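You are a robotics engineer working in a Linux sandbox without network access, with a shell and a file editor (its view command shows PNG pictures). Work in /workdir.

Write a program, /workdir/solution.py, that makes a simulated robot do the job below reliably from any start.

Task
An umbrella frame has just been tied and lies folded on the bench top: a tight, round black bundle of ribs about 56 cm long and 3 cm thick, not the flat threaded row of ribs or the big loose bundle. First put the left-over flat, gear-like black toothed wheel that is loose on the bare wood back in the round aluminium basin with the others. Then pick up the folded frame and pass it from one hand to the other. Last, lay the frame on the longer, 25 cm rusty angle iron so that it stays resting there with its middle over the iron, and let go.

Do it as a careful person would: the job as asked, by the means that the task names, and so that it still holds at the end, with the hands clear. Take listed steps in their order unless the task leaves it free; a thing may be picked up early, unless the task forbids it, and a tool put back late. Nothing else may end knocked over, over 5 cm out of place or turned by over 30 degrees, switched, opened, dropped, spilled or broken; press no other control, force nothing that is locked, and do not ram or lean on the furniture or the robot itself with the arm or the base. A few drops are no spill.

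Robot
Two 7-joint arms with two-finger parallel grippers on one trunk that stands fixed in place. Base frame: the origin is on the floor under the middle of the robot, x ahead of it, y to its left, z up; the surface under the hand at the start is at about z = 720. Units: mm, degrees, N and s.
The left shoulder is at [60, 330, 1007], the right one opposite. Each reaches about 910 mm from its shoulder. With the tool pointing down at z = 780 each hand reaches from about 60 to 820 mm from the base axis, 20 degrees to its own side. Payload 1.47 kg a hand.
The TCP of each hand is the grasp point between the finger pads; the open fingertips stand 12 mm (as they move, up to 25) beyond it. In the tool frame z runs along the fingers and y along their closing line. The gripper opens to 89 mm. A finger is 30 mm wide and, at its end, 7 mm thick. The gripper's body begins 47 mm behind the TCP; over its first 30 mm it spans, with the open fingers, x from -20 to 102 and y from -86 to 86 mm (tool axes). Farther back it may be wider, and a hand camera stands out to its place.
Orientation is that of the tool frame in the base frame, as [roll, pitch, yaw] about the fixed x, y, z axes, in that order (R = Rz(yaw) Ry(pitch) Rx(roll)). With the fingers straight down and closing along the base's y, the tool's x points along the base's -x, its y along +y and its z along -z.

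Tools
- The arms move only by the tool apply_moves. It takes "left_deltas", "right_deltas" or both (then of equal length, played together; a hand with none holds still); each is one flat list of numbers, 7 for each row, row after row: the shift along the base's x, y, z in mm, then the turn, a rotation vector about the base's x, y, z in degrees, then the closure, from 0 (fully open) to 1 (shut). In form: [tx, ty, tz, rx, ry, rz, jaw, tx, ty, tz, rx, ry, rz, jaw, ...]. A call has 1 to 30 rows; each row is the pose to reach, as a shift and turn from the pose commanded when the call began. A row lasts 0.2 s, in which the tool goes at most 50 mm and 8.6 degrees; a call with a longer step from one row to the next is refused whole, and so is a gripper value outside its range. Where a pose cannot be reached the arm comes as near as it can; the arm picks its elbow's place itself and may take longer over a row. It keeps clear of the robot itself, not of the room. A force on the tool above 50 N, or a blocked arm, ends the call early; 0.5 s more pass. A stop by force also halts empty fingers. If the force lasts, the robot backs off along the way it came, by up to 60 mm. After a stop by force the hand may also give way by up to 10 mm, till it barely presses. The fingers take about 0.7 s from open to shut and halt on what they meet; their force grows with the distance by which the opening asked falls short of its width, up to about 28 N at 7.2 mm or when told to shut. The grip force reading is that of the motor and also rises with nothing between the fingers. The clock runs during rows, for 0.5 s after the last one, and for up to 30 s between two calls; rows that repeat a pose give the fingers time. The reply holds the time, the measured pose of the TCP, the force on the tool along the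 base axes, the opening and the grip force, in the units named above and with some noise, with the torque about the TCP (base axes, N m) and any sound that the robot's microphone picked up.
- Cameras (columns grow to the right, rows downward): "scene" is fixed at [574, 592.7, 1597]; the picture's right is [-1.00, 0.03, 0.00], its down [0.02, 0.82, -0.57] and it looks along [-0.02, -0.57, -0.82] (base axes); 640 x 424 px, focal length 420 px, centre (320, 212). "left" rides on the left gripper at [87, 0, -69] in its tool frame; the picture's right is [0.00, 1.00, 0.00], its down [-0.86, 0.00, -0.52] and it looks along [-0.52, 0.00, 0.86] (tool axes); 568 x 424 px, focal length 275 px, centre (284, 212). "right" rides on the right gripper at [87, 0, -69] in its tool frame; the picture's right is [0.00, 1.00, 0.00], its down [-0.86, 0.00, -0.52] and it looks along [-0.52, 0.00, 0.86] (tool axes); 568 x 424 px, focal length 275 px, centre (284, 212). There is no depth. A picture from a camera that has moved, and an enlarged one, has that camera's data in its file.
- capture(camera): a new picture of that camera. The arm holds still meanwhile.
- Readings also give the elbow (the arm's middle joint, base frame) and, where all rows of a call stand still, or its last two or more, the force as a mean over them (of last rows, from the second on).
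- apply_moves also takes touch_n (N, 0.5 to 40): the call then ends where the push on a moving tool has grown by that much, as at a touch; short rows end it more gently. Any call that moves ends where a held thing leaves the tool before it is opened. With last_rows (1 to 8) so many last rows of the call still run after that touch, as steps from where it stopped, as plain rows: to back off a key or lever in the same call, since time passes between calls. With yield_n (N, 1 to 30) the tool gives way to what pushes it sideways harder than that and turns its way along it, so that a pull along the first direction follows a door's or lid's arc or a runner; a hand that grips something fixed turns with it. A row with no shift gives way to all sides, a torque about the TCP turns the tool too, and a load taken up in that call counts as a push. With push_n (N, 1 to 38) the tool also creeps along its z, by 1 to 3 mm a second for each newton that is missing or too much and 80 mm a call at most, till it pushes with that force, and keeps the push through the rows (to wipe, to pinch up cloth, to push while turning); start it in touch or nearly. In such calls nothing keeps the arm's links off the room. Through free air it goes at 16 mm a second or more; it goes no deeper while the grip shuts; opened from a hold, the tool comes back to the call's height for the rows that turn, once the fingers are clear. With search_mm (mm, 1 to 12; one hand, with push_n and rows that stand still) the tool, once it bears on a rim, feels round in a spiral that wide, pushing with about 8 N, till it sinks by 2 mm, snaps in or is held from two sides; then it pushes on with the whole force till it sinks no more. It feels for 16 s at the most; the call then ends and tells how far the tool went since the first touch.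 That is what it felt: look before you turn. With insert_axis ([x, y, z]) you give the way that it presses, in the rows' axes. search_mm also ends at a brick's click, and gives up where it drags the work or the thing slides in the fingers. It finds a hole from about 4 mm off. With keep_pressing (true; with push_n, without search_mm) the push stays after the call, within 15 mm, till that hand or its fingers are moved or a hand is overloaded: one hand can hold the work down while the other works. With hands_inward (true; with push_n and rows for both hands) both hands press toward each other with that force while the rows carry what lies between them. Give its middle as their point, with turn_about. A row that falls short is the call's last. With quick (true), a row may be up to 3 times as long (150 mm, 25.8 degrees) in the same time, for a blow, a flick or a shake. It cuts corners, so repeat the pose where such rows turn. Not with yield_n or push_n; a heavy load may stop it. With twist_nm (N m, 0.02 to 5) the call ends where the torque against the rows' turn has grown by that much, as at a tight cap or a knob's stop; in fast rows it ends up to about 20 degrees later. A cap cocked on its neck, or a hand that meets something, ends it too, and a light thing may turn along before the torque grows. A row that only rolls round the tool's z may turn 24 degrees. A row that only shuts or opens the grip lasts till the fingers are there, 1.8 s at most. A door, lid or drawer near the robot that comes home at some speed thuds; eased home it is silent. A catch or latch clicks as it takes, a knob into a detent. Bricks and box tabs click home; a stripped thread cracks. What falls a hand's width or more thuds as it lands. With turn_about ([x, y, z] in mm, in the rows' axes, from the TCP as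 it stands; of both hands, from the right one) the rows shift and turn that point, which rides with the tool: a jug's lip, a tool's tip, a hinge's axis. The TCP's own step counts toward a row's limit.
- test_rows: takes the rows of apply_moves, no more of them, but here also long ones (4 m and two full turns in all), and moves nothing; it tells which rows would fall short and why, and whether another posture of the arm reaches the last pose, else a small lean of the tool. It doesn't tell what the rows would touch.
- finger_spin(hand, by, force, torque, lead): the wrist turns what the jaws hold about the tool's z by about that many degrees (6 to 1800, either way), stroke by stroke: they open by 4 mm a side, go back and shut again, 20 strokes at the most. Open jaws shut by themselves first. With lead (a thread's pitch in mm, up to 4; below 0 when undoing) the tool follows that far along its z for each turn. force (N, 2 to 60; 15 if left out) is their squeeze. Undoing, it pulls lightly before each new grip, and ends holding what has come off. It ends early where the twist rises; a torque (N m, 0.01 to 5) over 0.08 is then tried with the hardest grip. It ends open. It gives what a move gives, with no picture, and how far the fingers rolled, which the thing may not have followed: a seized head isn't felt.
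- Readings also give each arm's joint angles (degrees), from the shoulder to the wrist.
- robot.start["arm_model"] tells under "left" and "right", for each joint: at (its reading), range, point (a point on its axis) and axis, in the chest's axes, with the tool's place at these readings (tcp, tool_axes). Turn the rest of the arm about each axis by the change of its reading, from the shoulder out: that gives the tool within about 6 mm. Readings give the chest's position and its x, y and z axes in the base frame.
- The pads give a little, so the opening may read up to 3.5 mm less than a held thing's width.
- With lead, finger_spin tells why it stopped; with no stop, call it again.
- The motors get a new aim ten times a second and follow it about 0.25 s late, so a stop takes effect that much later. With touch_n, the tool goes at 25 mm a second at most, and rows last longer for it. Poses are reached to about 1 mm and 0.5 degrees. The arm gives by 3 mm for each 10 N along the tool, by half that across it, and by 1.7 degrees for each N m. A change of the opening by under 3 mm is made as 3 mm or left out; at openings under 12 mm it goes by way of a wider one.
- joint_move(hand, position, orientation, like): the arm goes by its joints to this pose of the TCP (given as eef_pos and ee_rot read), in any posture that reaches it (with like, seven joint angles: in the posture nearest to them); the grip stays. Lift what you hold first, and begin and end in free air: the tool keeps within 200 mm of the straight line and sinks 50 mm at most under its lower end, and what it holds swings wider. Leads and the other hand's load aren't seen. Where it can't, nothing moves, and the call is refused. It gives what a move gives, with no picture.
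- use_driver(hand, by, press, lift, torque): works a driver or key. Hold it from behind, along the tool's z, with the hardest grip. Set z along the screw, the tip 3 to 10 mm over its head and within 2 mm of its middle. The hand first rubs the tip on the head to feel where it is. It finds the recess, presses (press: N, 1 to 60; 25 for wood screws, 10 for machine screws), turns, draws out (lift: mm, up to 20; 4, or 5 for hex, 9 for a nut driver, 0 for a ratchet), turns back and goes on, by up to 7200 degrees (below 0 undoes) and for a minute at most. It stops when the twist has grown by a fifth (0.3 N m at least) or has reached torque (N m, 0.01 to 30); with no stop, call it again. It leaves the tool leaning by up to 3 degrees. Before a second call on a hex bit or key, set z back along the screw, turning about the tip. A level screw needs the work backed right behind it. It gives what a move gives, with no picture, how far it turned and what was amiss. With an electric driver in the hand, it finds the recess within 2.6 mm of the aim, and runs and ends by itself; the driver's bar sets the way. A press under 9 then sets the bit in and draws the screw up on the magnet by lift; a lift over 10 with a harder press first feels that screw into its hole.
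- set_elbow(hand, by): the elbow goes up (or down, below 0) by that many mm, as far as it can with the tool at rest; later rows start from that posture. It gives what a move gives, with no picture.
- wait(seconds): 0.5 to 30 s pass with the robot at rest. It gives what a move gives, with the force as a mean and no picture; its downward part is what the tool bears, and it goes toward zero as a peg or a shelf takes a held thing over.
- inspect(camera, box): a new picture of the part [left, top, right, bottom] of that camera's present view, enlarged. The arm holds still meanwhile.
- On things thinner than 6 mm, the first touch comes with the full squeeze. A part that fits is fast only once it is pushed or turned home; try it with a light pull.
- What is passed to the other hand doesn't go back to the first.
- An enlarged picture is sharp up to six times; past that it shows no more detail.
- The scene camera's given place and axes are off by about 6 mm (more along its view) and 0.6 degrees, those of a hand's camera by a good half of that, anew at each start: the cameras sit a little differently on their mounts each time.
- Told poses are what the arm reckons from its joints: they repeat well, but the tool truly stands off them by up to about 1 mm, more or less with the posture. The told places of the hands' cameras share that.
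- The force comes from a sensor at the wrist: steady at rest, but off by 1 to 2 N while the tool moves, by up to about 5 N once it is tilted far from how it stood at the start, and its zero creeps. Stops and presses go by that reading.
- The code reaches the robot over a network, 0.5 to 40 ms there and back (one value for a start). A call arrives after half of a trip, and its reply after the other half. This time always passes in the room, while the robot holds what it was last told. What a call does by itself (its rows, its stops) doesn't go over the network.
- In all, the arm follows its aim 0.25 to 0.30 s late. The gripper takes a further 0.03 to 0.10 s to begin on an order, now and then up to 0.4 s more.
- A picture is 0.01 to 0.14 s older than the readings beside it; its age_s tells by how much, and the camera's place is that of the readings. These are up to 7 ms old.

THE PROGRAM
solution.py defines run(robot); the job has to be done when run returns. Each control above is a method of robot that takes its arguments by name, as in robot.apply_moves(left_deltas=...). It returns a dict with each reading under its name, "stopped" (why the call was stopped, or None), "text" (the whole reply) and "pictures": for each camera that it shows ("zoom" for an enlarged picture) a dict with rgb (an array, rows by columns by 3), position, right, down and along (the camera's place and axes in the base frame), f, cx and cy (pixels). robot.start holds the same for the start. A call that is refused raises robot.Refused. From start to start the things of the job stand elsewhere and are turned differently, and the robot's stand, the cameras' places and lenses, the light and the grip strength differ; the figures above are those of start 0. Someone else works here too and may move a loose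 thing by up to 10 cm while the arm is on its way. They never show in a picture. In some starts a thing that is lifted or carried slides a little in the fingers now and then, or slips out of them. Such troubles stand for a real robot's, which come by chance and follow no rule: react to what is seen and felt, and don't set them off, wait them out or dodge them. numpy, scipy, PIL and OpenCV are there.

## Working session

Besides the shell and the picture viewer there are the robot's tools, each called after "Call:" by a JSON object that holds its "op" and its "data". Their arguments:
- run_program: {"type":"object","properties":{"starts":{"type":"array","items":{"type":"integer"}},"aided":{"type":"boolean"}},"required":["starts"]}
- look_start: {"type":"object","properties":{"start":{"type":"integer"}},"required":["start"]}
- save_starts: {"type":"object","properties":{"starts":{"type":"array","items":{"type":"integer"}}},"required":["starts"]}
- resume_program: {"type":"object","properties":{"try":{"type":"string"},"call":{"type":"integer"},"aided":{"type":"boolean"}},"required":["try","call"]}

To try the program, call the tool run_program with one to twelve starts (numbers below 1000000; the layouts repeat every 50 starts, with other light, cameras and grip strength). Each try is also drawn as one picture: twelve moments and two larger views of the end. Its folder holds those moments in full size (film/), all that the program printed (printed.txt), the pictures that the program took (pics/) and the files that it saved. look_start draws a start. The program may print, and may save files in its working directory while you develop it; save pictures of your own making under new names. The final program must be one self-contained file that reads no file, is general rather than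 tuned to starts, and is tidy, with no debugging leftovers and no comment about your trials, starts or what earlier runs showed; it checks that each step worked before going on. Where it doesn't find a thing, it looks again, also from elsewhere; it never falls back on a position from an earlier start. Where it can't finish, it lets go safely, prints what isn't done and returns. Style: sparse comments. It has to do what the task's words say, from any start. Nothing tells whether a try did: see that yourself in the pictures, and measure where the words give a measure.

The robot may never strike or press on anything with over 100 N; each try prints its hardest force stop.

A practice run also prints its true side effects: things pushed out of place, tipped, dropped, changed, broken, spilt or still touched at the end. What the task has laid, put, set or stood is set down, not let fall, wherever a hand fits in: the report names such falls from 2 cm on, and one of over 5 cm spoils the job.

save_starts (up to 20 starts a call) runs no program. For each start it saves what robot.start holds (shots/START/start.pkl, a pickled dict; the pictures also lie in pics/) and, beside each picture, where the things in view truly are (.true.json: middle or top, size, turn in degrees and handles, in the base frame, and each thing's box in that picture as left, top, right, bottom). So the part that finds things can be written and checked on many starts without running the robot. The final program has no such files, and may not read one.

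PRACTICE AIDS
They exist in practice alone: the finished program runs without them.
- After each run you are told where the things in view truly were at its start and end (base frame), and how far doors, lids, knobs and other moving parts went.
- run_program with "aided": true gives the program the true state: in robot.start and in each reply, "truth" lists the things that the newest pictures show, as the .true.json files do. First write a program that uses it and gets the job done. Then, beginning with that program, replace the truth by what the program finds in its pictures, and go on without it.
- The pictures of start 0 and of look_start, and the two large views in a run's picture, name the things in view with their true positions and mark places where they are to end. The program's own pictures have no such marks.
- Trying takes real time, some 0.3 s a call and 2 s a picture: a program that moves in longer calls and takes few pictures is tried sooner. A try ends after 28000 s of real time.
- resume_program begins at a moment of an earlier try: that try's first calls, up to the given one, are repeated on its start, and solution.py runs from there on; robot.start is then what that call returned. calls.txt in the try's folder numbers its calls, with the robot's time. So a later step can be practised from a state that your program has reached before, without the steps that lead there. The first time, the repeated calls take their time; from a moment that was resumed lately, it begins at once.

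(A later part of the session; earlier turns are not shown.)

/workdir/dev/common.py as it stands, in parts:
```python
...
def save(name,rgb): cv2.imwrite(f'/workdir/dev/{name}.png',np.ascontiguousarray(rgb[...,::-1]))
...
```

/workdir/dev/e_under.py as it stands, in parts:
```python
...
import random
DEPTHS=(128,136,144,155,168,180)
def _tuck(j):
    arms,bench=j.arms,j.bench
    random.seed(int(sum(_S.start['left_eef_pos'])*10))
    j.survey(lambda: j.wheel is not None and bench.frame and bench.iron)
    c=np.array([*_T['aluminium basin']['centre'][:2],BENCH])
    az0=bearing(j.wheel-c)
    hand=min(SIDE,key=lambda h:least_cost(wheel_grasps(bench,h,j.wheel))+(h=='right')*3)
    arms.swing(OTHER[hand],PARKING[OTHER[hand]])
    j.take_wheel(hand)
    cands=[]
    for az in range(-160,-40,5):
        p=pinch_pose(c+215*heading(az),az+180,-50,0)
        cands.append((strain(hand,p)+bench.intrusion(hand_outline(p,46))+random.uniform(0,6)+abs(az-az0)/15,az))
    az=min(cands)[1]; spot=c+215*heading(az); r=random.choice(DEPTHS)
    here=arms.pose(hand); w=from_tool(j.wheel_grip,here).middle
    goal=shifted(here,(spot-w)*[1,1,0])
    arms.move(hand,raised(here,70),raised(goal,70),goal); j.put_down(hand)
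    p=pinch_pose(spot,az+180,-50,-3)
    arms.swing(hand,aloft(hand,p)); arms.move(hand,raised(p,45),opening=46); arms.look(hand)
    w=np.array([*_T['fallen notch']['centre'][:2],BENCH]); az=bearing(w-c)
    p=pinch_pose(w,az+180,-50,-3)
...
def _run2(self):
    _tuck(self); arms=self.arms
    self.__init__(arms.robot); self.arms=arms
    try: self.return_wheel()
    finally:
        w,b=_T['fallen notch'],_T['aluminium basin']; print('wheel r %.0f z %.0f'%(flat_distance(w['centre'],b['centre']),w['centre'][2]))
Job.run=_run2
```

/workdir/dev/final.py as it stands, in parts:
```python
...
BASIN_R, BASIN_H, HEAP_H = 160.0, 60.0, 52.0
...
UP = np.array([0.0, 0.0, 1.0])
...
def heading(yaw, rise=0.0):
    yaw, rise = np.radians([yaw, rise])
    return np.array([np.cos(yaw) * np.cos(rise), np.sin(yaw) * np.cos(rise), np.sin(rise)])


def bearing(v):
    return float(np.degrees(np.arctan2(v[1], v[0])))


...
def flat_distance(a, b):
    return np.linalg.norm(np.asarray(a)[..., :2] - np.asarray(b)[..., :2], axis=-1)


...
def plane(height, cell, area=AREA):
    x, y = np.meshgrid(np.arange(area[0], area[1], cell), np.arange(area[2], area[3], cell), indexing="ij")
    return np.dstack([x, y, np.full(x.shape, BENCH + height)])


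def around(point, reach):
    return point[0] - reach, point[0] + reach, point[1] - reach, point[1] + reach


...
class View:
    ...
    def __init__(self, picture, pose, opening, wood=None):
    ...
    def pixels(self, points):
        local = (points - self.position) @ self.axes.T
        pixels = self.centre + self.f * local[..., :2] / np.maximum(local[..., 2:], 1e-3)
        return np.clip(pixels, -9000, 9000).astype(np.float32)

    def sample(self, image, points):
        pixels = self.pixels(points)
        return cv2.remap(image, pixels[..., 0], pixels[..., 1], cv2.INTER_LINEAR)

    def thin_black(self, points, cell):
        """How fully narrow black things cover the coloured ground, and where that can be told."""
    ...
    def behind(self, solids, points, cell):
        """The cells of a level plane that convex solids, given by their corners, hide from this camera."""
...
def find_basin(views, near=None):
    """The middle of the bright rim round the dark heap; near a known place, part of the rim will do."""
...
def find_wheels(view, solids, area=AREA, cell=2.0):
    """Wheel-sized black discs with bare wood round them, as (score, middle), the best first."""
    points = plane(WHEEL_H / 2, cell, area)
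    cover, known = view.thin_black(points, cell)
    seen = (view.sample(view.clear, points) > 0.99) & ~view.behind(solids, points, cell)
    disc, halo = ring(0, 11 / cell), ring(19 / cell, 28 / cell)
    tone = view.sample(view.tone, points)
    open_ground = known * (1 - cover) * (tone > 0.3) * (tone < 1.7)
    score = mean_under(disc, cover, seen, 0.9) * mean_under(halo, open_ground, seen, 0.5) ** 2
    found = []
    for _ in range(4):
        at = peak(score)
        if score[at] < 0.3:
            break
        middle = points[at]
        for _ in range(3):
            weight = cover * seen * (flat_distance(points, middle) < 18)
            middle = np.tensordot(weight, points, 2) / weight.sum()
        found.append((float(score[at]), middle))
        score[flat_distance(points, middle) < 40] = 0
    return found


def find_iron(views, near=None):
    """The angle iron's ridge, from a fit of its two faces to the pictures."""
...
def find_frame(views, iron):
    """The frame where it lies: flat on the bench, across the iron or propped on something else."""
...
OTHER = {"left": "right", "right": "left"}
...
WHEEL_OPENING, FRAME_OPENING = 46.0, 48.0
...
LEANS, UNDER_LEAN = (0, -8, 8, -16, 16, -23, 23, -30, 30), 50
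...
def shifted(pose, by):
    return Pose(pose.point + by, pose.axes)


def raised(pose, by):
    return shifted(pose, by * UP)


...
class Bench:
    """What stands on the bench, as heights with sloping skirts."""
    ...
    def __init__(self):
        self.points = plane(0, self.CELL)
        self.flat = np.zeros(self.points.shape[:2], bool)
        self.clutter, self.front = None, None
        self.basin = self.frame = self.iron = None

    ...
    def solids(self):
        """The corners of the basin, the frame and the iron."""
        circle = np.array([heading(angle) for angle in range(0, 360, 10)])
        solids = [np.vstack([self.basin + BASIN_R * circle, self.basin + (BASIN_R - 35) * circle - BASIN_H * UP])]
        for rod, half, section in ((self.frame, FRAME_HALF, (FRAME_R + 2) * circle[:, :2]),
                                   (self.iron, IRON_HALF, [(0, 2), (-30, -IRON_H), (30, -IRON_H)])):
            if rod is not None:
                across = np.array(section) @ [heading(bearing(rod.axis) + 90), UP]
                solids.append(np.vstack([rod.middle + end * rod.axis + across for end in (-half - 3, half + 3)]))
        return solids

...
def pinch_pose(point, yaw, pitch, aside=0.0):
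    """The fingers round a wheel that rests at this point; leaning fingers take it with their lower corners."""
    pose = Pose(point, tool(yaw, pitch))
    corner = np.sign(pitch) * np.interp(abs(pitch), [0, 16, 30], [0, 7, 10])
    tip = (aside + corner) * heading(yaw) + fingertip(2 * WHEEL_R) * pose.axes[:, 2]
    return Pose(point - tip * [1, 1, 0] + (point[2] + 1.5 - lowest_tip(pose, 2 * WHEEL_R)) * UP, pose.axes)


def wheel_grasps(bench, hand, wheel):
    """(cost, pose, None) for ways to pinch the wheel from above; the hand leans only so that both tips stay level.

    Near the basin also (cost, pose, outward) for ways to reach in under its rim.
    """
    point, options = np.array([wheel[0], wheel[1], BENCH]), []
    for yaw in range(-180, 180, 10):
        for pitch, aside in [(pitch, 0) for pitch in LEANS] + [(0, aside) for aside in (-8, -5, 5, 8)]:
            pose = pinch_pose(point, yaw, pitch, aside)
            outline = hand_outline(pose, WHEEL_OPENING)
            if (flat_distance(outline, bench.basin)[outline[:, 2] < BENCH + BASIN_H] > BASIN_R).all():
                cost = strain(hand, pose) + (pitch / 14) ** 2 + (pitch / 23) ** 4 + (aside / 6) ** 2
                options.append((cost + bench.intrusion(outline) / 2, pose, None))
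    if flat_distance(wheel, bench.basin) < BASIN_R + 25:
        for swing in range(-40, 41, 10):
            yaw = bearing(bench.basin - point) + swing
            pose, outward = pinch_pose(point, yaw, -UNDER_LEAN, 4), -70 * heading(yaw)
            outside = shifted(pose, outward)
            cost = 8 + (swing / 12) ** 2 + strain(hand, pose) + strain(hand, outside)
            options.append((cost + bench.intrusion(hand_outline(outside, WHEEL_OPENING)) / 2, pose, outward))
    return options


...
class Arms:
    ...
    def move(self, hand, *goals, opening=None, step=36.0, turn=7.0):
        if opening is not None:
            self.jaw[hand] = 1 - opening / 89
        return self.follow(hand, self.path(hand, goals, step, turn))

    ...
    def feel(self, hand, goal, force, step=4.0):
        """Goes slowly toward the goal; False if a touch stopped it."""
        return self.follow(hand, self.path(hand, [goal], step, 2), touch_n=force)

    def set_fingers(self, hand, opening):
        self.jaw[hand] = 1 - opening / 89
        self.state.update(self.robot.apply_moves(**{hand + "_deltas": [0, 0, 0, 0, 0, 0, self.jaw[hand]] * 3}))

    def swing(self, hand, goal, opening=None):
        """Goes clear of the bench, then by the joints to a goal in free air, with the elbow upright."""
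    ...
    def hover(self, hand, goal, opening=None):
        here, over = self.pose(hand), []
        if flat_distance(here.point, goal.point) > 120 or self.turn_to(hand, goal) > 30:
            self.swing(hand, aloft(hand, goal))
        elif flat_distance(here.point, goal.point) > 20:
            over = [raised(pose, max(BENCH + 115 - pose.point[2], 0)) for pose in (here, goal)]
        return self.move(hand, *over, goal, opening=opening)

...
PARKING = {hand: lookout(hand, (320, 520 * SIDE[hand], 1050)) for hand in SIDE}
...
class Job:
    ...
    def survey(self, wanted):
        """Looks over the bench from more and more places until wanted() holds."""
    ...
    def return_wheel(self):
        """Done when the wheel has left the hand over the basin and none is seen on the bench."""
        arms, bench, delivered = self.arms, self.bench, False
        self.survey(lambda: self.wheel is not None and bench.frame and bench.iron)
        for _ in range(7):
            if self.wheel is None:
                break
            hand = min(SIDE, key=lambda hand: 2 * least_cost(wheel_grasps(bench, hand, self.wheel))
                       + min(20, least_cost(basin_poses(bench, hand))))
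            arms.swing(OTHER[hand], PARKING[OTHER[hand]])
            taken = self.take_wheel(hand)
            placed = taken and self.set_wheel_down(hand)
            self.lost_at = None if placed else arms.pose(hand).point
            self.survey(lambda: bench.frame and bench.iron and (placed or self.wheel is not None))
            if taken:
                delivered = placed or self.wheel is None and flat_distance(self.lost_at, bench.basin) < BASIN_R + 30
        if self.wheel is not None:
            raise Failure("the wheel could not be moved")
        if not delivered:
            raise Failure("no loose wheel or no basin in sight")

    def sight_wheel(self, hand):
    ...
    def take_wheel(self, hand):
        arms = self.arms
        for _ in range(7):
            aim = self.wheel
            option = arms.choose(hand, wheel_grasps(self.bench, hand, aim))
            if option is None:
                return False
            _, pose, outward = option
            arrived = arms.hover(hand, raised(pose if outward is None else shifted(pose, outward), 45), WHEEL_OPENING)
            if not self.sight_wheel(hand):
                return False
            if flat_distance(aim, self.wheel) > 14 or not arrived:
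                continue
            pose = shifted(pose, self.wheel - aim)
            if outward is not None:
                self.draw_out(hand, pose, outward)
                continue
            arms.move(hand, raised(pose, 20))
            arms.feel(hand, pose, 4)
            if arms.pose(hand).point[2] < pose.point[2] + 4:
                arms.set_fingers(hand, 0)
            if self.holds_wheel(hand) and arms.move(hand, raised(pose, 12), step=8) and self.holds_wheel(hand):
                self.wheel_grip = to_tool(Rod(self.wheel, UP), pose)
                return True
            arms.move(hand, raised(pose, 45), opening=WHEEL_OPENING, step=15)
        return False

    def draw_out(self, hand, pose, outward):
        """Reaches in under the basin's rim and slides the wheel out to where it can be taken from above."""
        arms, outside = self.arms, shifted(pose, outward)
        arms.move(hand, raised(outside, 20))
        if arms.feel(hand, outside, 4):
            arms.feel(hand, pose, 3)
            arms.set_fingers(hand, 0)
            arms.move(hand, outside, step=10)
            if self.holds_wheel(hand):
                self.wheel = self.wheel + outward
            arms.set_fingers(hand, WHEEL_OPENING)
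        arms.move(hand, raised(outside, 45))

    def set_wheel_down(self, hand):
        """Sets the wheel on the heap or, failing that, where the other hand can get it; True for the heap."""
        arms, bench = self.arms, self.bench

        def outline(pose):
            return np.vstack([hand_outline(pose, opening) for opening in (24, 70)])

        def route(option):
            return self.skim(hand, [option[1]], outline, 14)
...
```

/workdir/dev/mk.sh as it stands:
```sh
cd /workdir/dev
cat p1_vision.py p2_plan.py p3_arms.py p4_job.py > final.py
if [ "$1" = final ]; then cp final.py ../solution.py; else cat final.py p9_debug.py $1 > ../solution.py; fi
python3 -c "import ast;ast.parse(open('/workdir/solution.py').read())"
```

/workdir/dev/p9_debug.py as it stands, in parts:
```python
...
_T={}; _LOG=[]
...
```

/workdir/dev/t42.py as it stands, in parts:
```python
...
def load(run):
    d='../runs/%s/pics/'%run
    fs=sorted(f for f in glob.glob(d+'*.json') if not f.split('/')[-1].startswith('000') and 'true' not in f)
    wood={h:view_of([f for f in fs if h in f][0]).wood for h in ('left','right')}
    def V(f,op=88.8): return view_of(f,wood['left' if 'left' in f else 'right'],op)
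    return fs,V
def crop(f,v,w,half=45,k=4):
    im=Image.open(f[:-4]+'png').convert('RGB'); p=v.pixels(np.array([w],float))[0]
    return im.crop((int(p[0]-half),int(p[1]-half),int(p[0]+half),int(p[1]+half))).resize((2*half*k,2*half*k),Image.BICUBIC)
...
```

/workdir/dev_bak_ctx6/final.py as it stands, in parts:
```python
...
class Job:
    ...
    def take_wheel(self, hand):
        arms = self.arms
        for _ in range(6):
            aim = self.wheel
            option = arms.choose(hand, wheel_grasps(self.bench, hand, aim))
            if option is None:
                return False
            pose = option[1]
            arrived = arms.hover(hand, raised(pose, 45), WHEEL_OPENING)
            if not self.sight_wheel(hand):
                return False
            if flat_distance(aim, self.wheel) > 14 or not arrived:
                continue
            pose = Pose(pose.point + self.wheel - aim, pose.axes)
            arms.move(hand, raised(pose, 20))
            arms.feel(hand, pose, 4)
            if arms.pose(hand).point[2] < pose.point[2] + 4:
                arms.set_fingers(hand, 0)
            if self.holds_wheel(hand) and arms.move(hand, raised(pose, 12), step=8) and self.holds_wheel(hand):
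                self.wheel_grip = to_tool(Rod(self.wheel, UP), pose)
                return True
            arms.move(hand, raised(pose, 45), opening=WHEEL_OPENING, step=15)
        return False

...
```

View /workdir/dev/v37.png

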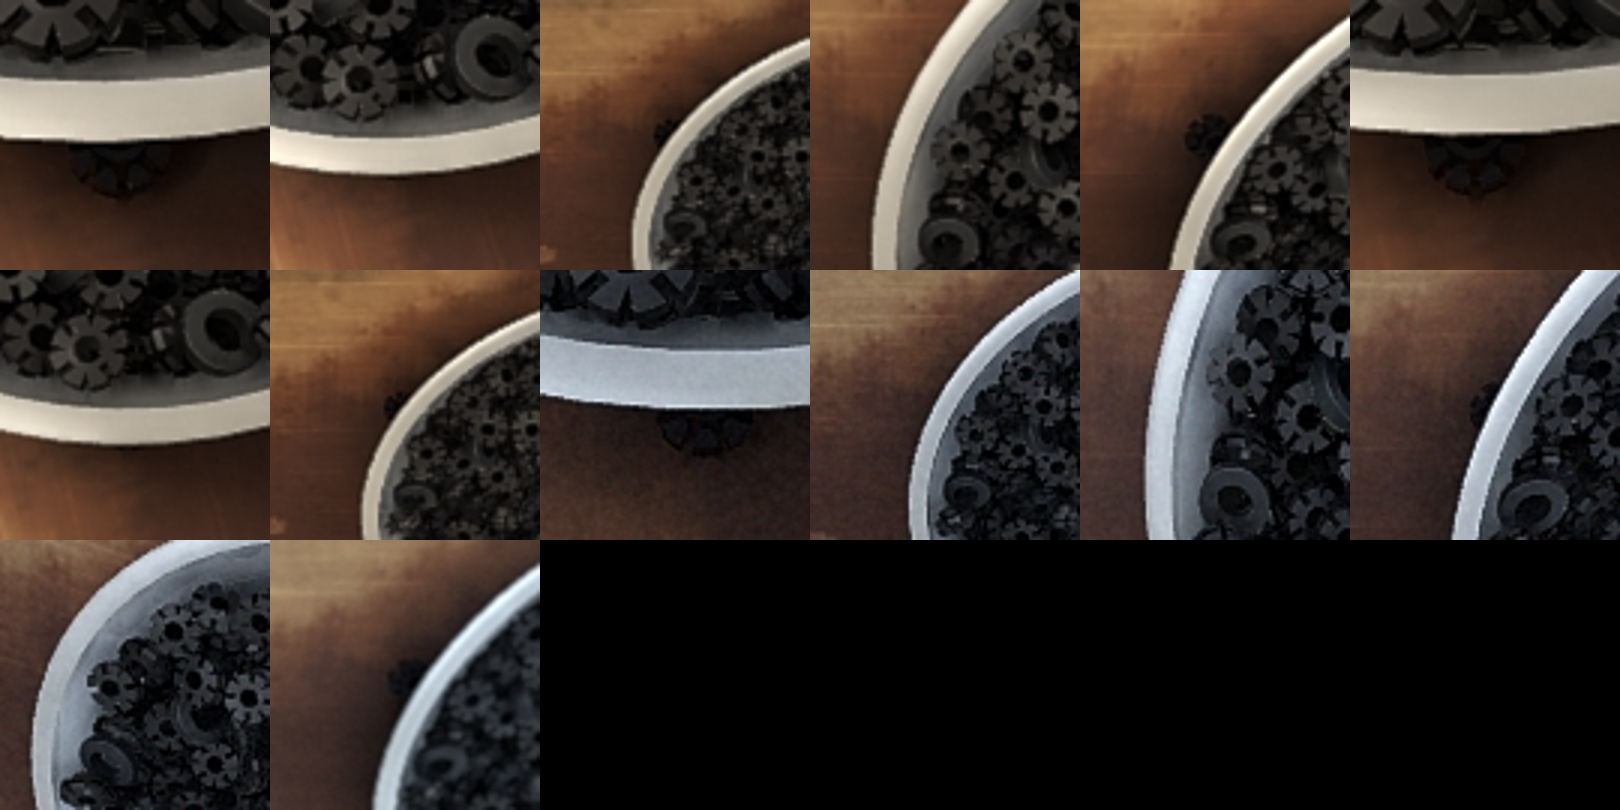

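```bash
cd /workdir/dev; python3 - <<'E'
p=open('p2_plan.py').read()
p=p.replace('''            pose, outward = pinch_pose(point, yaw, -UNDER_LEAN, 4), -70 * heading(yaw)
''','''            pose, outward = pinch_pose(point, yaw, -UNDER_LEAN, -1), -80 * heading(yaw)
''')
p=p.replace("(BASIN_R - 35) * circle","(BASIN_R - 50) * circle")
open('p2_plan.py','w').write(p)
p=open('p4_job.py').read()
p=p.replace('''        for _ in range(7):
            aim = self.wheel
''','''        for _ in range(6):
            aim = self.wheel
''')
p=p.replace('''            arrived = arms.hover(hand, raised(pose if outward is None else shifted(pose, outward), 45), WHEEL_OPENING)
''','''            over = raised(pose, 45) if outward is None else shifted(pose, 1.9 * outward + 65 * UP)
            arrived = arms.hover(hand, over, WHEEL_OPENING)
''')
p=p.replace('''                self.draw_out(hand, pose, outward)
                continue
''','''                self.draw_out(hand, pose, outward)
                return False
''')
old=p[p.index('    def draw_out'):p.index('    def set_wheel_down')]
new='''    def draw_out(self, hand, pose, outward):
        """Slides the wheel out from under the rim; to get round it the fingers may ease the basin back a little."""
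        arms, outside = self.arms, shifted(pose, outward)
        if arms.move(hand, raised(outside, 45), raised(outside, 20)) and arms.feel(hand, outside, 4):
            arms.feel(hand, pose, 15, step=3)
            arms.set_fingers(hand, 0)
            arms.move(hand, outside, step=10)
            arms.set_fingers(hand, WHEEL_OPENING)
        arms.move(hand, raised(outside, 45))

'''
p=p.replace(old,new)
p=p.replace('''        arms, bench, delivered = self.arms, self.bench, False
''','''        arms, bench, delivered, hidden = self.arms, self.bench, False, False
''')
p=p.replace('''self.wheel is None and flat_distance(self.lost_at, bench.basin) < BASIN_R + 30
''','''self.wheel is None and flat_distance(self.lost_at, bench.basin) < BASIN_R + 30
            # A wheel that has gone missing beside the basin is looked for under its rim.
            hidden = self.wheel is None and not (placed or hidden)
            if hidden and -30 < flat_distance(self.lost_at, bench.basin) - BASIN_R < 160:
                self.wheel = bench.basin + (BASIN_R - 20) * heading(bearing(self.lost_at - bench.basin))
''')
open('p4_job.py','w').write(p)
e=open('e_under.py').read()
e=e.replace("DEPTHS=(128,136,144,155,168,180)","DEPTHS=(130,134,140,146,155)")
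e=e.replace('''    j.take_wheel(hand)
''','''    for _ in range(3):
        if j.take_wheel(hand): break
        j.survey(lambda: j.wheel is not None); arms.swing(OTHER[hand],PARKING[OTHER[hand]])
''')
e=e.replace("+random.uniform(0,6)+abs(az-az0)/15","+abs(az-want)/3")
e=e.replace("    cands=[]\n","    cands=[]; want=random.choice((-150,-135,-85,-70,-55))\n")
e=e.replace('''    _tuck(self); arms=self.arms
    self.__init__(arms.robot); self.arms=arms
''','''    _tuck(self); arms=self.arms
    w,c=(np.array(_T[n]['centre']) for n in ('fallen notch','aluminium basin'))
    fake=c+235*heading(bearing(w-c)+random.uniform(-18,18)); fake[2]=726.5
    sv=self.survey
    def first(wanted):
        self.survey=sv; r=sv(lambda: self.bench.frame and self.bench.iron); self.wheel=fake; return r
    self.survey=first
''')
open('e_under.py','w').write(e)
E
sh mk.sh e_under.py; awk 'length>120' final.py; sed -n '/def return_wheel/,/def set_wheel_down/p' p4_job.py
```

```text
    def return_wheel(self):
        """Done when the wheel has left the hand over the basin and none is seen on the bench."""
        arms, bench, delivered, hidden = self.arms, self.bench, False, False
        self.survey(lambda: self.wheel is not None and bench.frame and bench.iron)
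        for _ in range(7):
            if self.wheel is None:
                break
            hand = min(SIDE, key=lambda hand: 2 * least_cost(wheel_grasps(bench, hand, self.wheel))
                       + min(20, least_cost(basin_poses(bench, hand))))
            arms.swing(OTHER[hand], PARKING[OTHER[hand]])
            taken = self.take_wheel(hand)
            placed = taken and self.set_wheel_down(hand)
            self.lost_at = None if placed else arms.pose(hand).point
            self.survey(lambda: bench.frame and bench.iron and (placed or self.wheel is not None))
            if taken:
                delivered = placed or self.wheel is None and flat_distance(self.lost_at, bench.basin) < BASIN_R + 30
            # A wheel that has gone missing beside the basin is looked for under its rim.
            hidden = self.wheel is None and not (placed or hidden)
            if hidden and -30 < flat_distance(self.lost_at, bench.basin) - BASIN_R < 160:
                self.wheel = bench.basin + (BASIN_R - 20) * heading(bearing(self.lost_at - bench.basin))
        if self.wheel is not None:
            raise Failure("the wheel could not be moved")
        if not delivered:
            raise Failure("no loose wheel or no basin in sight")

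    def sight_wheel(self, hand):
        """Looks for the wheel under the hand, then from higher up."""
        for lift in (0, 110):
            if lift:
                self.arms.move(hand, raised(self.arms.pose(hand), lift))
            view = self.arms.look(hand)
            sightings = find_wheels(view, self.bench.solids(), around(self.wheel, 170), 1.0)
            wheel = self.likely_wheel(sightings, self.wheel, 25)
            if wheel is not None:
                self.wheel = wheel
                self.bench.chart([view], wheel)
                return True
        return False

    def take_wheel(self, hand):
        arms = self.arms
        for _ in range(6):
            aim = self.wheel
            option = arms.choose(hand, wheel_grasps(self.bench, hand, aim))
            if option is None:
                return False
            _, pose, outward = option
            over = raised(pose, 45) if outward is None else shifted(pose, 1.9 * outward + 65 * UP)
            arrived = arms.hover(hand, over, WHEEL_OPENING)
            if not self.sight_wheel(hand):
                return False
            if flat_distance(aim, self.wheel) > 14 or not arrived:
                continue
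            pose = shifted(pose, self.wheel - aim)
            if outward is not None:
                self.draw_out(hand, pose, outward)
                return False
            arms.move(hand, raised(pose, 20))
            arms.feel(hand, pose, 4)
            if arms.pose(hand).point[2] < pose.point[2] + 4:
                arms.set_fingers(hand, 0)
            if self.holds_wheel(hand) and arms.move(hand, raised(pose, 12), step=8) and self.holds_wheel(hand):
                self.wheel_grip = to_tool(Rod(self.wheel, UP), pose)
                return True
            arms.move(hand, raised(pose, 45), opening=WHEEL_OPENING, step=15)
        return False

    def draw_out(self, hand, pose, outward):
        """Slides the wheel out from under the rim; to get round it the fingers may ease the basin back a little."""
        arms, outside = self.arms, shifted(pose, outward)
        if arms.move(hand, raised(outside, 45), raised(outside, 20)) and arms.feel(hand, outside, 4):
            arms.feel(hand, pose, 15, step=3)
            arms.set_fingers(hand, 0)
            arms.move(hand, outside, step=10)
            arms.set_fingers(hand, WHEEL_OPENING)
        arms.move(hand, raised(outside, 45))

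    def set_wheel_down(self, hand):
```

Call:
{"op": "run_program", "data": {"starts": [28,8,4,15,19], "aided": true}}

```text
start 28: the program ran to its end; ended at 159 s after 93 calls; force stops 0; side effects: none; picture: runs/043_start28/film.png
truly, at the start (base frame, mm): fallen notch middle [658.0, 42.0, 726.0], turned -39.0 degrees; aluminium basin middle [550.0, 248.0, 750.0], turned -90.0 degrees; folded umbrella frame middle [390.0, -170.0, 733.0], turned -90.0 degrees; angle iron rest middle [622.0, -192.0, 734.0], turned 149.0 degrees; yellow long-shanked nippers middle [375.0, 326.0, 725.0], turned -107.0 degrees; threaded umbrella rib middle [287.0, 172.0, 722.0], turned 95.0 degrees; threaded umbrella rib middle [282.0, 171.0, 722.0], turned 95.0 degrees; threaded umbrella rib middle [277.0, 171.0, 722.0], turned 95.0 degrees; threaded umbrella rib middle [272.0, 171.0, 722.0], turned 95.0 degrees; threaded umbrella rib middle [268.0, 170.0, 722.0], turned 95.0 degrees; handle of the yellow long-shanked nippers middle [345.0, 331.0, 725.0], turned to 15.0 degrees (shut 0.0, open 15.0); threaded umbrella rib middle [263.0, 170.0, 722.0], turned 95.0 degrees; threaded umbrella rib middle [258.0, 169.0, 722.0], turned 95.0 degrees; threaded umbrella rib middle [253.0, 169.0, 722.0], turned 95.0 degrees; stretcher middle [275.0, 315.0, 724.0], turned to -0.0 degrees (shut 0.0, open 165.0); stretcher middle [270.0, 315.0, 724.0], turned to -0.0 degrees (shut 0.0, open 165.0)
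truly, at the end (base frame, mm): fallen notch middle [540.0, 110.0, 726.0], turned -43.0 degrees; aluminium basin middle [550.0, 250.0, 750.0], turned -90.0 degrees; folded umbrella frame middle [390.0, -170.0, 733.0], turned -90.0 degrees; angle iron rest middle [622.0, -192.0, 734.0], turned 149.0 degrees; yellow long-shanked nippers middle [375.0, 326.0, 725.0], turned -107.0 degrees; handle of the yellow long-shanked nippers middle [345.0, 331.0, 725.0], turned to 15.0 degrees (shut 0.0, open 15.0); stretcher middle [275.0, 315.0, 724.0], turned to -0.0 degrees (shut 0.0, open 165.0); clear rivet box middle [374.0, 464.0, 732.0], turned -98.0 degrees; stretcher middle [270.0, 315.0, 724.0], turned to -0.0 degrees (shut 0.0, open 165.0); stretcher middle [265.0, 315.0, 724.0], turned to -0.0 degrees (shut 0.0, open 165.0); stretcher middle [260.0, 314.0, 724.0], turned to -0.0 degrees (shut 0.0, open 165.0); stretcher middle [255.0, 314.0, 724.0], turned to -0.0 degrees (shut 0.0, open 165.0); stretcher middle [250.0, 313.0, 724.0], turned to -0.0 degrees (shut 0.0, open 165.0); stretcher middle [246.0, 313.0, 724.0], turned to -0.0 degrees (shut 0.0, open 165.0); stretcher middle [241.0, 313.0, 724.0], turned to -0.0 degrees (shut 0.0, open 165.0); threaded umbrella rib middle [287.0, 172.0, 722.0], turned 95.0 degrees
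truly, parts that move: handle of the yellow long-shanked nippers turns from 0 (shut) to 15 (open) degrees: 15 at the start, 15 to 15 on the way, 15 at the end; stretcher turns from 0 (shut) to 165 (open) degrees: -0 at the start, -0 to -0 on the way, -0 at the end; stretcher turns from 0 (shut) to 165 (open) degrees: -0 at the start, -0 to -0 on the way, -0 at the end; stretcher turns from 0 (shut) to 165 (open) degrees: -0 at the start, -0 to -0 on the way, -0 at the end; spare end of the tie wire of the set turns from -130 (shut) to 130 (open) degrees: 0 at the start, 0 to 0 on the way, 0 at the end; parts scale tare button slides from 0 (shut) to 2 (open) mm: -0 at the start, -0 to -0 on the way, -0 at the end; stretcher turns from 0 (shut) to 165 (open) degrees: -0 at the start, -0 to -0 on the way, -0 at the end; stretcher turns from 0 (shut) to 165 (open) degrees: -0 at the start, -0 to -0 on the way, -0 at the end
TUCKED want 140 got r 138 az -94 basin [ 0.  2. 30.]
wheel r 140 z 726
Stopped (no loose wheel or no basin in sight): the wheel is not in the basin; the frame is not passed over; the frame is not on the iron.
END across 100.6 along 210.2 z 733 skew 31 tilt 0 wheel r 140 z 726

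start 8: the program ran to its end; ended at 188 s after 116 calls; force stops 0; side effects: none; picture: runs/043_start8/film.png
truly, at the start (base frame, mm): fallen notch middle [822.0, 105.0, 726.0], turned -81.0 degrees; aluminium basin middle [650.0, 298.0, 750.0], turned -90.0 degrees; folded umbrella frame middle [490.0, -120.0, 733.0], turned -90.0 degrees; angle iron rest middle [642.0, -208.0, 734.0], turned 36.0 degrees; threaded umbrella rib middle [387.0, 222.0, 722.0], turned 95.0 degrees; threaded umbrella rib middle [382.0, 221.0, 722.0], turned 95.0 degrees; threaded umbrella rib middle [377.0, 221.0, 722.0], turned 95.0 degrees; threaded umbrella rib middle [372.0, 221.0, 722.0], turned 95.0 degrees; threaded umbrella rib middle [368.0, 220.0, 722.0], turned 95.0 degrees; threaded umbrella rib middle [363.0, 220.0, 722.0], turned 95.0 degrees; threaded umbrella rib middle [358.0, 219.0, 722.0], turned 95.0 degrees; threaded umbrella rib middle [353.0, 219.0, 722.0], turned 95.0 degrees; stretcher middle [375.0, 365.0, 724.0], turned to -0.0 degrees (shut 0.0, open 165.0); yellow long-shanked nippers middle [475.0, 376.0, 725.0], turned -107.0 degrees; stretcher middle [370.0, 365.0, 724.0], turned to -0.0 degrees (shut 0.0, open 165.0); stretcher middle [365.0, 365.0, 724.0], turned to -0.0 degrees (shut 0.0, open 165.0)
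truly, at the end (base frame, mm): fallen notch middle [638.0, 196.0, 779.0], turned -66.0 degrees; aluminium basin middle [650.0, 298.0, 750.0], turned -90.0 degrees; folded umbrella frame middle [490.0, -120.0, 733.0], turned -90.0 degrees; angle iron rest middle [642.0, -208.0, 734.0], turned 36.0 degrees; threaded umbrella rib middle [387.0, 222.0, 722.0], turned 95.0 degrees; threaded umbrella rib middle [382.0, 221.0, 722.0], turned 95.0 degrees; threaded umbrella rib middle [377.0, 221.0, 722.0], turned 95.0 degrees; threaded umbrella rib middle [372.0, 221.0, 722.0], turned 95.0 degrees; threaded umbrella rib middle [368.0, 220.0, 722.0], turned 95.0 degrees; threaded umbrella rib middle [363.0, 220.0, 722.0], turned 95.0 degrees; yellow long-shanked nippers middle [475.0, 376.0, 725.0], turned -107.0 degrees; threaded umbrella rib middle [358.0, 219.0, 722.0], turned 95.0 degrees; threaded umbrella rib middle [353.0, 219.0, 722.0], turned 95.0 degrees; handle of the yellow long-shanked nippers middle [445.0, 381.0, 725.0], turned to 15.0 degrees (shut 0.0, open 15.0); stretcher middle [375.0, 365.0, 724.0], turned to -0.0 degrees (shut 0.0, open 165.0); stretcher middle [370.0, 365.0, 724.0], turned to -0.0 degrees (shut 0.0, open 165.0)
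truly, parts that move: stretcher turns from 0 (shut) to 165 (open) degrees: -0 at the start, -0 to -0 on the way, -0 at the end; stretcher turns from 0 (shut) to 165 (open) degrees: -0 at the start, -0 to -0 on the way, -0 at the end; stretcher turns from 0 (shut) to 165 (open) degrees: -0 at the start, -0 to -0 on the way, -0 at the end; handle of the yellow long-shanked nippers turns from 0 (shut) to 15 (open) degrees: 15 at the start, 15 to 15 on the way, 15 at the end; spare end of the tie wire of the set turns from -130 (shut) to 130 (open) degrees: -0 at the start, -0 to -0 on the way, -0 at the end; spare end of the tie wire of the set turns from -130 (shut) to 130 (open) degrees: 0 at the start, 0 to 0 on the way, 0 at the end; spare end of the tie wire of the set turns from -130 (shut) to 130 (open) degrees: 0 at the start, 0 to 0 on the way, 0 at the end; stretcher turns from 0 (shut) to 165 (open) degrees: -0 at the start, -0 to -0 on the way, -0 at the end
TUCKED want 146 got r 146 az -99 basin [ 0.  0. 30.]
wheel r 103 z 779
END across 160.5 along -71.2 z 733 skew -36 tilt 0 wheel r 103 z 779

start 4: the program ran to its end; ended at 166 s after 93 calls; force stops 0; side effects: none; picture: runs/043_start4/film.png
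truly, at the start (base frame, mm): fallen notch middle [587.0, -14.0, 726.0], turned 177.0 degrees; aluminium basin middle [600.0, 248.0, 750.0], turned -90.0 degrees; folded umbrella frame middle [440.0, -170.0, 733.0], turned -90.0 degrees; angle iron rest middle [662.0, -274.0, 734.0], turned 160.0 degrees; threaded umbrella rib middle [337.0, 172.0, 722.0], turned 95.0 degrees; threaded umbrella rib middle [332.0, 171.0, 722.0], turned 95.0 degrees; threaded umbrella rib middle [327.0, 171.0, 722.0], turned 95.0 degrees; threaded umbrella rib middle [322.0, 171.0, 722.0], turned 95.0 degrees; threaded umbrella rib middle [318.0, 170.0, 722.0], turned 95.0 degrees; threaded umbrella rib middle [313.0, 170.0, 722.0], turned 95.0 degrees; threaded umbrella rib middle [308.0, 169.0, 722.0], turned 95.0 degrees; threaded umbrella rib middle [303.0, 169.0, 722.0], turned 95.0 degrees; stretcher middle [325.0, 315.0, 724.0], turned to -0.0 degrees (shut 0.0, open 165.0); stretcher middle [320.0, 315.0, 724.0], turned to -0.0 degrees (shut 0.0, open 165.0); yellow long-shanked nippers middle [425.0, 326.0, 725.0], turned -107.0 degrees; stretcher middle [315.0, 315.0, 724.0], turned to -0.0 degrees (shut 0.0, open 165.0)
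truly, at the end (base frame, mm): fallen notch middle [577.0, 121.0, 726.0], turned 175.0 degrees; aluminium basin middle [600.0, 250.0, 750.0], turned -90.0 degrees; folded umbrella frame middle [440.0, -170.0, 733.0], turned -90.0 degrees; angle iron rest middle [662.0, -274.0, 734.0], turned 160.0 degrees; handle of the yellow long-shanked nippers middle [395.0, 331.0, 725.0], turned to 15.0 degrees (shut 0.0, open 15.0); yellow long-shanked nippers middle [425.0, 326.0, 725.0], turned -107.0 degrees; stretcher middle [325.0, 315.0, 724.0], turned to -0.0 degrees (shut 0.0, open 165.0); stretcher middle [320.0, 315.0, 724.0], turned to -0.0 degrees (shut 0.0, open 165.0); stretcher middle [315.0, 315.0, 724.0], turned to -0.0 degrees (shut 0.0, open 165.0); stretcher middle [310.0, 314.0, 724.0], turned to -0.0 degrees (shut 0.0, open 165.0); stretcher middle [305.0, 314.0, 724.0], turned to -0.0 degrees (shut 0.0, open 165.0); stretcher middle [300.0, 313.0, 724.0], turned to -0.0 degrees (shut 0.0, open 165.0); stretcher middle [296.0, 313.0, 724.0], turned to -0.0 degrees (shut 0.0, open 165.0); stretcher middle [291.0, 313.0, 724.0], turned to -0.0 degrees (shut 0.0, open 165.0); clear rivet box middle [424.0, 464.0, 732.0], turned -98.0 degrees; threaded umbrella rib middle [337.0, 172.0, 722.0], turned 95.0 degrees
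truly, parts that move: stretcher turns from 0 (shut) to 165 (open) degrees: -0 at the start, -0 to -0 on the way, -0 at the end; stretcher turns from 0 (shut) to 165 (open) degrees: -0 at the start, -0 to -0 on the way, -0 at the end; stretcher turns from 0 (shut) to 165 (open) degrees: -0 at the start, -0 to -0 on the way, -0 at the end; stretcher turns from 0 (shut) to 165 (open) degrees: -0 at the start, -0 to -0 on the way, -0 at the end; handle of the yellow long-shanked nippers turns from 0 (shut) to 15 (open) degrees: 15 at the start, 15 to 15 on the way, 15 at the end; spare end of the tie wire of the set turns from -130 (shut) to 130 (open) degrees: -0 at the start, -0 to -0 on the way, 0 at the end; stretcher turns from 0 (shut) to 165 (open) degrees: -0 at the start, -0 to -0 on the way, -0 at the end; parts scale tare button slides from 0 (shut) to 2 (open) mm: -0 at the start, -0 to -0 on the way, -0 at the end
TUCKED want 130 got r 129 az -100 basin [ 0.  2. 30.]
wheel r 131 z 726
Stopped (no loose wheel or no basin in sight): the wheel is not in the basin; the frame is not passed over; the frame is not on the iron.
END across -21.8 along 244.2 z 733 skew 20 tilt 0 wheel r 131 z 726

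start 15: the program ran to its end; ended at 203 s after 118 calls; force stops 0; side effects: none; picture: runs/043_start15/film.png
truly, at the start (base frame, mm): fallen notch middle [403.0, 189.0, 726.0], turned -51.0 degrees; aluminium basin middle [600.0, 298.0, 750.0], turned -90.0 degrees; folded umbrella frame middle [440.0, -120.0, 733.0], turned -90.0 degrees; angle iron rest middle [663.0, -308.0, 734.0], turned 155.0 degrees; threaded umbrella rib middle [337.0, 222.0, 722.0], turned 95.0 degrees; threaded umbrella rib middle [332.0, 221.0, 722.0], turned 95.0 degrees; threaded umbrella rib middle [327.0, 221.0, 722.0], turned 95.0 degrees; threaded umbrella rib middle [322.0, 221.0, 722.0], turned 95.0 degrees; threaded umbrella rib middle [318.0, 220.0, 722.0], turned 95.0 degrees; threaded umbrella rib middle [313.0, 220.0, 722.0], turned 95.0 degrees; threaded umbrella rib middle [308.0, 219.0, 722.0], turned 95.0 degrees; threaded umbrella rib middle [303.0, 219.0, 722.0], turned 95.0 degrees; yellow long-shanked nippers middle [425.0, 376.0, 725.0], turned -107.0 degrees; handle of the yellow long-shanked nippers middle [395.0, 381.0, 725.0], turned to 15.0 degrees (shut 0.0, open 15.0); stretcher middle [325.0, 365.0, 724.0], turned to -0.0 degrees (shut 0.0, open 165.0); stretcher middle [320.0, 365.0, 724.0], turned to -0.0 degrees (shut 0.0, open 165.0)
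truly, at the end (base frame, mm): fallen notch middle [519.0, 306.0, 779.0], turned -36.0 degrees; aluminium basin middle [596.0, 310.0, 750.0], turned -93.0 degrees; folded umbrella frame middle [440.0, -120.0, 733.0], turned -90.0 degrees; angle iron rest middle [663.0, -308.0, 734.0], turned 155.0 degrees; threaded umbrella rib middle [337.0, 222.0, 722.0], turned 95.0 degrees; yellow long-shanked nippers middle [425.0, 376.0, 725.0], turned -107.0 degrees; threaded umbrella rib middle [332.0, 221.0, 722.0], turned 95.0 degrees; threaded umbrella rib middle [327.0, 221.0, 722.0], turned 95.0 degrees; threaded umbrella rib middle [322.0, 221.0, 722.0], turned 95.0 degrees; threaded umbrella rib middle [318.0, 220.0, 722.0], turned 95.0 degrees; threaded umbrella rib middle [313.0, 220.0, 722.0], turned 95.0 degrees; threaded umbrella rib middle [308.0, 219.0, 722.0], turned 95.0 degrees; threaded umbrella rib middle [303.0, 219.0, 722.0], turned 95.0 degrees; handle of the yellow long-shanked nippers middle [395.0, 381.0, 725.0], turned to 15.0 degrees (shut 0.0, open 15.0)
truly, parts that move: handle of the yellow long-shanked nippers turns from 0 (shut) to 15 (open) degrees: 15 at the start, 15 to 15 on the way, 15 at the end; stretcher turns from 0 (shut) to 165 (open) degrees: -0 at the start, -0 to -0 on the way, -0 at the end; stretcher turns from 0 (shut) to 165 (open) degrees: -0 at the start, -0 to -0 on the way, -0 at the end; parts scale tare button slides from 0 (shut) to 2 (open) mm: -0 at the start, -0 to -0 on the way, -0 at the end; stretcher turns from 0 (shut) to 165 (open) degrees: -0 at the start, -0 to -0 on the way, -0 at the end; stretcher turns from 0 (shut) to 165 (open) degrees: -0 at the start, -0 to -0 on the way, -0 at the end; stretcher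 turns from 0 (shut) to 165 (open) degrees: -0 at the start, -0 to -0 on the way, -0 at the end; stretcher turns from 0 (shut) to 165 (open) degrees: -0 at the start, -0 to -0 on the way, -0 at the end
TUCKED want 130 got r 129 az -96 basin [ 0.  2. 30.]
wheel r 77 z 779
END across -76.1 along 281.6 z 733 skew 25 tilt 0 wheel r 77 z 779

start 19: the program ran to its end; ended at 169 s after 110 calls; force stops 0; side effects: none; picture: runs/043_start19/film.png
truly, at the start (base frame, mm): fallen notch middle [529.0, -46.0, 726.0], turned -138.0 degrees; aluminium basin middle [550.0, 248.0, 750.0], turned -90.0 degrees; folded umbrella frame middle [390.0, -170.0, 733.0], turned -90.0 degrees; angle iron rest middle [313.0, -248.0, 734.0], turned 99.0 degrees; threaded umbrella rib middle [287.0, 172.0, 722.0], turned 95.0 degrees; threaded umbrella rib middle [282.0, 171.0, 722.0], turned 95.0 degrees; threaded umbrella rib middle [277.0, 171.0, 722.0], turned 95.0 degrees; threaded umbrella rib middle [272.0, 171.0, 722.0], turned 95.0 degrees; threaded umbrella rib middle [268.0, 170.0, 722.0], turned 95.0 degrees; threaded umbrella rib middle [263.0, 170.0, 722.0], turned 95.0 degrees; threaded umbrella rib middle [258.0, 169.0, 722.0], turned 95.0 degrees; threaded umbrella rib middle [253.0, 169.0, 722.0], turned 95.0 degrees; yellow long-shanked nippers middle [375.0, 326.0, 725.0], turned -107.0 degrees; handle of the yellow long-shanked nippers middle [345.0, 331.0, 725.0], turned to 15.0 degrees (shut 0.0, open 15.0); stretcher middle [275.0, 315.0, 724.0], turned to -0.0 degrees (shut 0.0, open 165.0); stretcher middle [270.0, 315.0, 724.0], turned to -0.0 degrees (shut 0.0, open 165.0)
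truly, at the end (base frame, mm): fallen notch middle [533.0, 144.0, 777.0], turned -33.0 degrees; aluminium basin middle [550.0, 249.0, 750.0], turned -90.0 degrees; folded umbrella frame middle [390.0, -170.0, 733.0], turned -90.0 degrees; angle iron rest middle [313.0, -248.0, 734.0], turned 99.0 degrees; microfibre cloth middle [882.0, -282.0, 723.0], its own corners [[783.0, -179.0, 725.0], [778.0, -376.0, 723.0], [976.0, -382.0, 723.0], [981.0, -185.0, 724.0]], 100% lying open; threaded umbrella rib middle [287.0, 172.0, 722.0], turned 95.0 degrees
truly, parts that move: handle of the yellow long-shanked nippers turns from 0 (shut) to 15 (open) degrees: 15 at the start, 15 to 15 on the way, 15 at the end; stretcher turns from 0 (shut) to 165 (open) degrees: -0 at the start, -0 to -0 on the way, -0 at the end; stretcher turns from 0 (shut) to 165 (open) degrees: -0 at the start, -0 to -0 on the way, -0 at the end; stretcher turns from 0 (shut) to 165 (open) degrees: -0 at the start, -0 to -0 on the way, -0 at the end; spare end of the tie wire of the set turns from -130 (shut) to 130 (open) degrees: 0 at the start, 0 to 0 on the way, 0 at the end; spare end of the tie wire of the set turns from -130 (shut) to 130 (open) degrees: 0 at the start, 0 to 0 on the way, 0 at the end; stretcher turns from 0 (shut) to 165 (open) degrees: -0 at the start, -0 to -0 on the way, -0 at the end; stretcher turns from 0 (shut) to 165 (open) degrees: -0 at the start, -0 to -0 on the way, -0 at the end
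TUCKED want 155 got r 155 az -95 basin [ 0.  1. 30.]
wheel r 106 z 777
END across -88.3 along 65.0 z 733 skew 81 tilt 0 wheel r 106 z 777
```

```bash
cd /workdir/dev; for s in 28 4; do sed -n '/TUCKED/,$p' ../runs/043_start$s/log.txt | cut -c1-150; done; cat > t43.py <<'E'
exec(open('t42.py').read().split("if __name__=='__main__':\n    ims")[0])
CASES=(('043_start28',(540,110,726.5)),('043_start4',(577,121,726.5)),('043_start15',None),('043_start8',None))
ims=[]
for run,w in CASES[:2]:
    fs,V=load(run); views=[V(f) for f in fs[:4]]
    b=Bench(); b.basin=find_basin(views); b.iron=find_iron(views); b.frame=find_frame(views,b.iron)
    for f in fs[7:]:
        v=V(f)
        if v.position[2]>1090: continue
        v=V(f,46); p=v.pixels(np.array([w],float))[0]
        s=find_wheels(v,b.solids(),around(w,170),1.0)
        pts=plane(6.5,1.0,around(w,50)); cover,known=v.thin_black(pts,1.0)
        print(len(ims),f[-14:],v.position,'out',round(flat_distance(v.position,b.basin)),p,[(round(a,2),m-w) for a,m in s])
        hid=v.behind(b.solids(),pts,1.0)
        row=[np.array(crop(f,v,w,40,3).resize((200,200)))]+[cv2.resize(np.dstack([np.clip(m*255,0,255).astype(np.uint8)]*3),(200,200)) for m in (cover,known*(1-.5*hid),v.sample(v.tone,pts)/1.5,v.sample(v.colour,pts)*3)]
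        ims.append(np.vstack(row))
Image.fromarray(np.hstack(ims)).save('v37.png')
E
python3 t43.py
```

```text
TUCKED want 140 got r 138 az -94 basin [ 0.  2. 30.]
#47 t80 survey (fn) -> True (wheel None basin [548. 252. 780.] frame Rod([ 391.1 -166.6  733.1] y90.1 e-0.0) iron Rod([ 624.1 -189.   748. ] y148.8 e0
#48 t84 choose (left) -> (0.00 Pose([472.7  28.1 746.4] [180.   0. 180.]) None) 
#50 t88 hover (left Pose([472.7  28.1 791.4] [180.   0. 180.]) 46.00) -> True [  33.   22.    3.  119.   -2.   39. -142.]
#53 t90 sight_wheel (left) -> False (([472.7,  28.1, 726.5]), [540.0, 110.0, 726.0])
#53 t90 take_wheel (left) -> False 
#55 t93 set_fingers (left 89) -> None 88.7
#70 t111 survey (fn) -> False (wheel None basin [548. 252. 780.] frame Rod([ 391.1 -166.3  732.9] y90.4 e-0.0) iron Rod([ 623.  -188.3  748. ] y148.7 
#71 t119 choose (left) -> (8.00 Pose([500.7 111.7 749. ] [180. -50.  71.]) [-25.6 -75.8  -0. ]) 
#73 t128 hover (left Pose([452.1 -32.4 814. ] [180. -50.  71.]) 46.00) -> True [ 59.  48.  -1.  79. -36.  90. 142.]
#76 t130 sight_wheel (left) -> False (([503.3, 119.3, 780. ]), [540.0, 110.0, 726.0])
#76 t130 take_wheel (left) -> False 
#78 t138 set_fingers (left 89) -> None 88.7
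#93 t159 survey (fn) -> False (wheel None basin [548. 252. 780.] frame Rod([ 391.2 -166.4  732.9] y90.3 e-0.0) iron Rod([ 622.8 -188.3  748. ] y148.7 
END across 100.6 along 210.2 z 733 skew 31 tilt 0 wheel r 140 z 726
TUCKED want 130 got r 129 az -100 basin [ 0.  2. 30.]
#47 t78 survey (fn) -> True (wheel None basin [596. 252. 780.] frame Rod([ 440.1 -168.   733. ] y90.0 e0.0) iron Rod([ 663.  -273.4  748. ] y161.0 e0.
#48 t84 choose (left) -> (0.00 Pose([525.1  27.3 746.4] [180.   0. 180.]) None) 
#50 t86 hover (left Pose([525.1  27.3 791.4] [180.   0. 180.]) 46.00) -> True [  30.   29.    3.  108.   -2.   43. -146.]
#53 t88 sight_wheel (left) -> False (([525.1,  27.3, 726.5]), [577.0, 121.0, 726.0])
#53 t88 take_wheel (left) -> False 
#55 t92 set_fingers (left 89) -> None 88.7
#70 t114 survey (fn) -> False (wheel None basin [596. 252. 780.] frame Rod([ 439.5 -167.9  733.4] y90.0 e-0.0) iron Rod([ 663.2 -272.8  748. ] y161.0 
#71 t124 choose (left) -> (8.00 Pose([551.3 110.8 749. ] [180. -50.  72.]) [-24.2 -76.3  -0. ]) 
#73 t132 hover (left Pose([505.4 -34.1 814. ] [180. -50.  72.]) 46.00) -> True [ 55.  56.  -0.  65. -38.  93. 137.]
#76 t134 sight_wheel (left) -> False (([553.7, 118.5, 780. ]), [577.0, 121.0, 726.0])
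#76 t134 take_wheel (left) -> False 
#78 t142 set_fingers (left 89) -> None 88.7
#93 t166 survey (fn) -> False (wheel None basin [596. 252. 780.] frame Rod([ 439.8 -168.1  733.3] y90.0 e0.0) iron Rod([ 663.7 -271.6  748. ] y160.2 e
END across -21.8 along 244.2 z 733 skew 20 tilt 0 wheel r 131 z 726
0 /063_left.json [385.4  28.2 860.1] out 277 [399.6 298.9] [(0.42, array([-67.9,  41.5,  -0. ]))]
1 /065_left.json [385.9  28.6 970.3] out 276 [361.1 214.9] [(0.48, array([-3.4, -1.9,  0. ]))]
2 /091_left.json [453.4 -30.3 923.8] out 298 [325.7 109.5] [(0.34, array([-130.9,  -52.3,   -0. ]))]
3 /093_left.json [ 453.1  -29.2 1034.5] out 297 [313.9 169.4] []
4 /064_left.json [438.1  27.3 860.7] out 271 [422.1 284.5] [(0.4, array([-50.7,  24.1,  -0. ]))]
5 /066_left.json [437.8  28.  971.2] out 271 [374.6 204.3] []
6 /093_left.json [505.5 -32.1 924.5] out 294 [308.2 103.7] [(0.77, array([ 1.8, -0.9, -0. ]))]
7 /095_left.json [ 505.3  -32.  1034.6] out 294 [300.8 164.4] []
```

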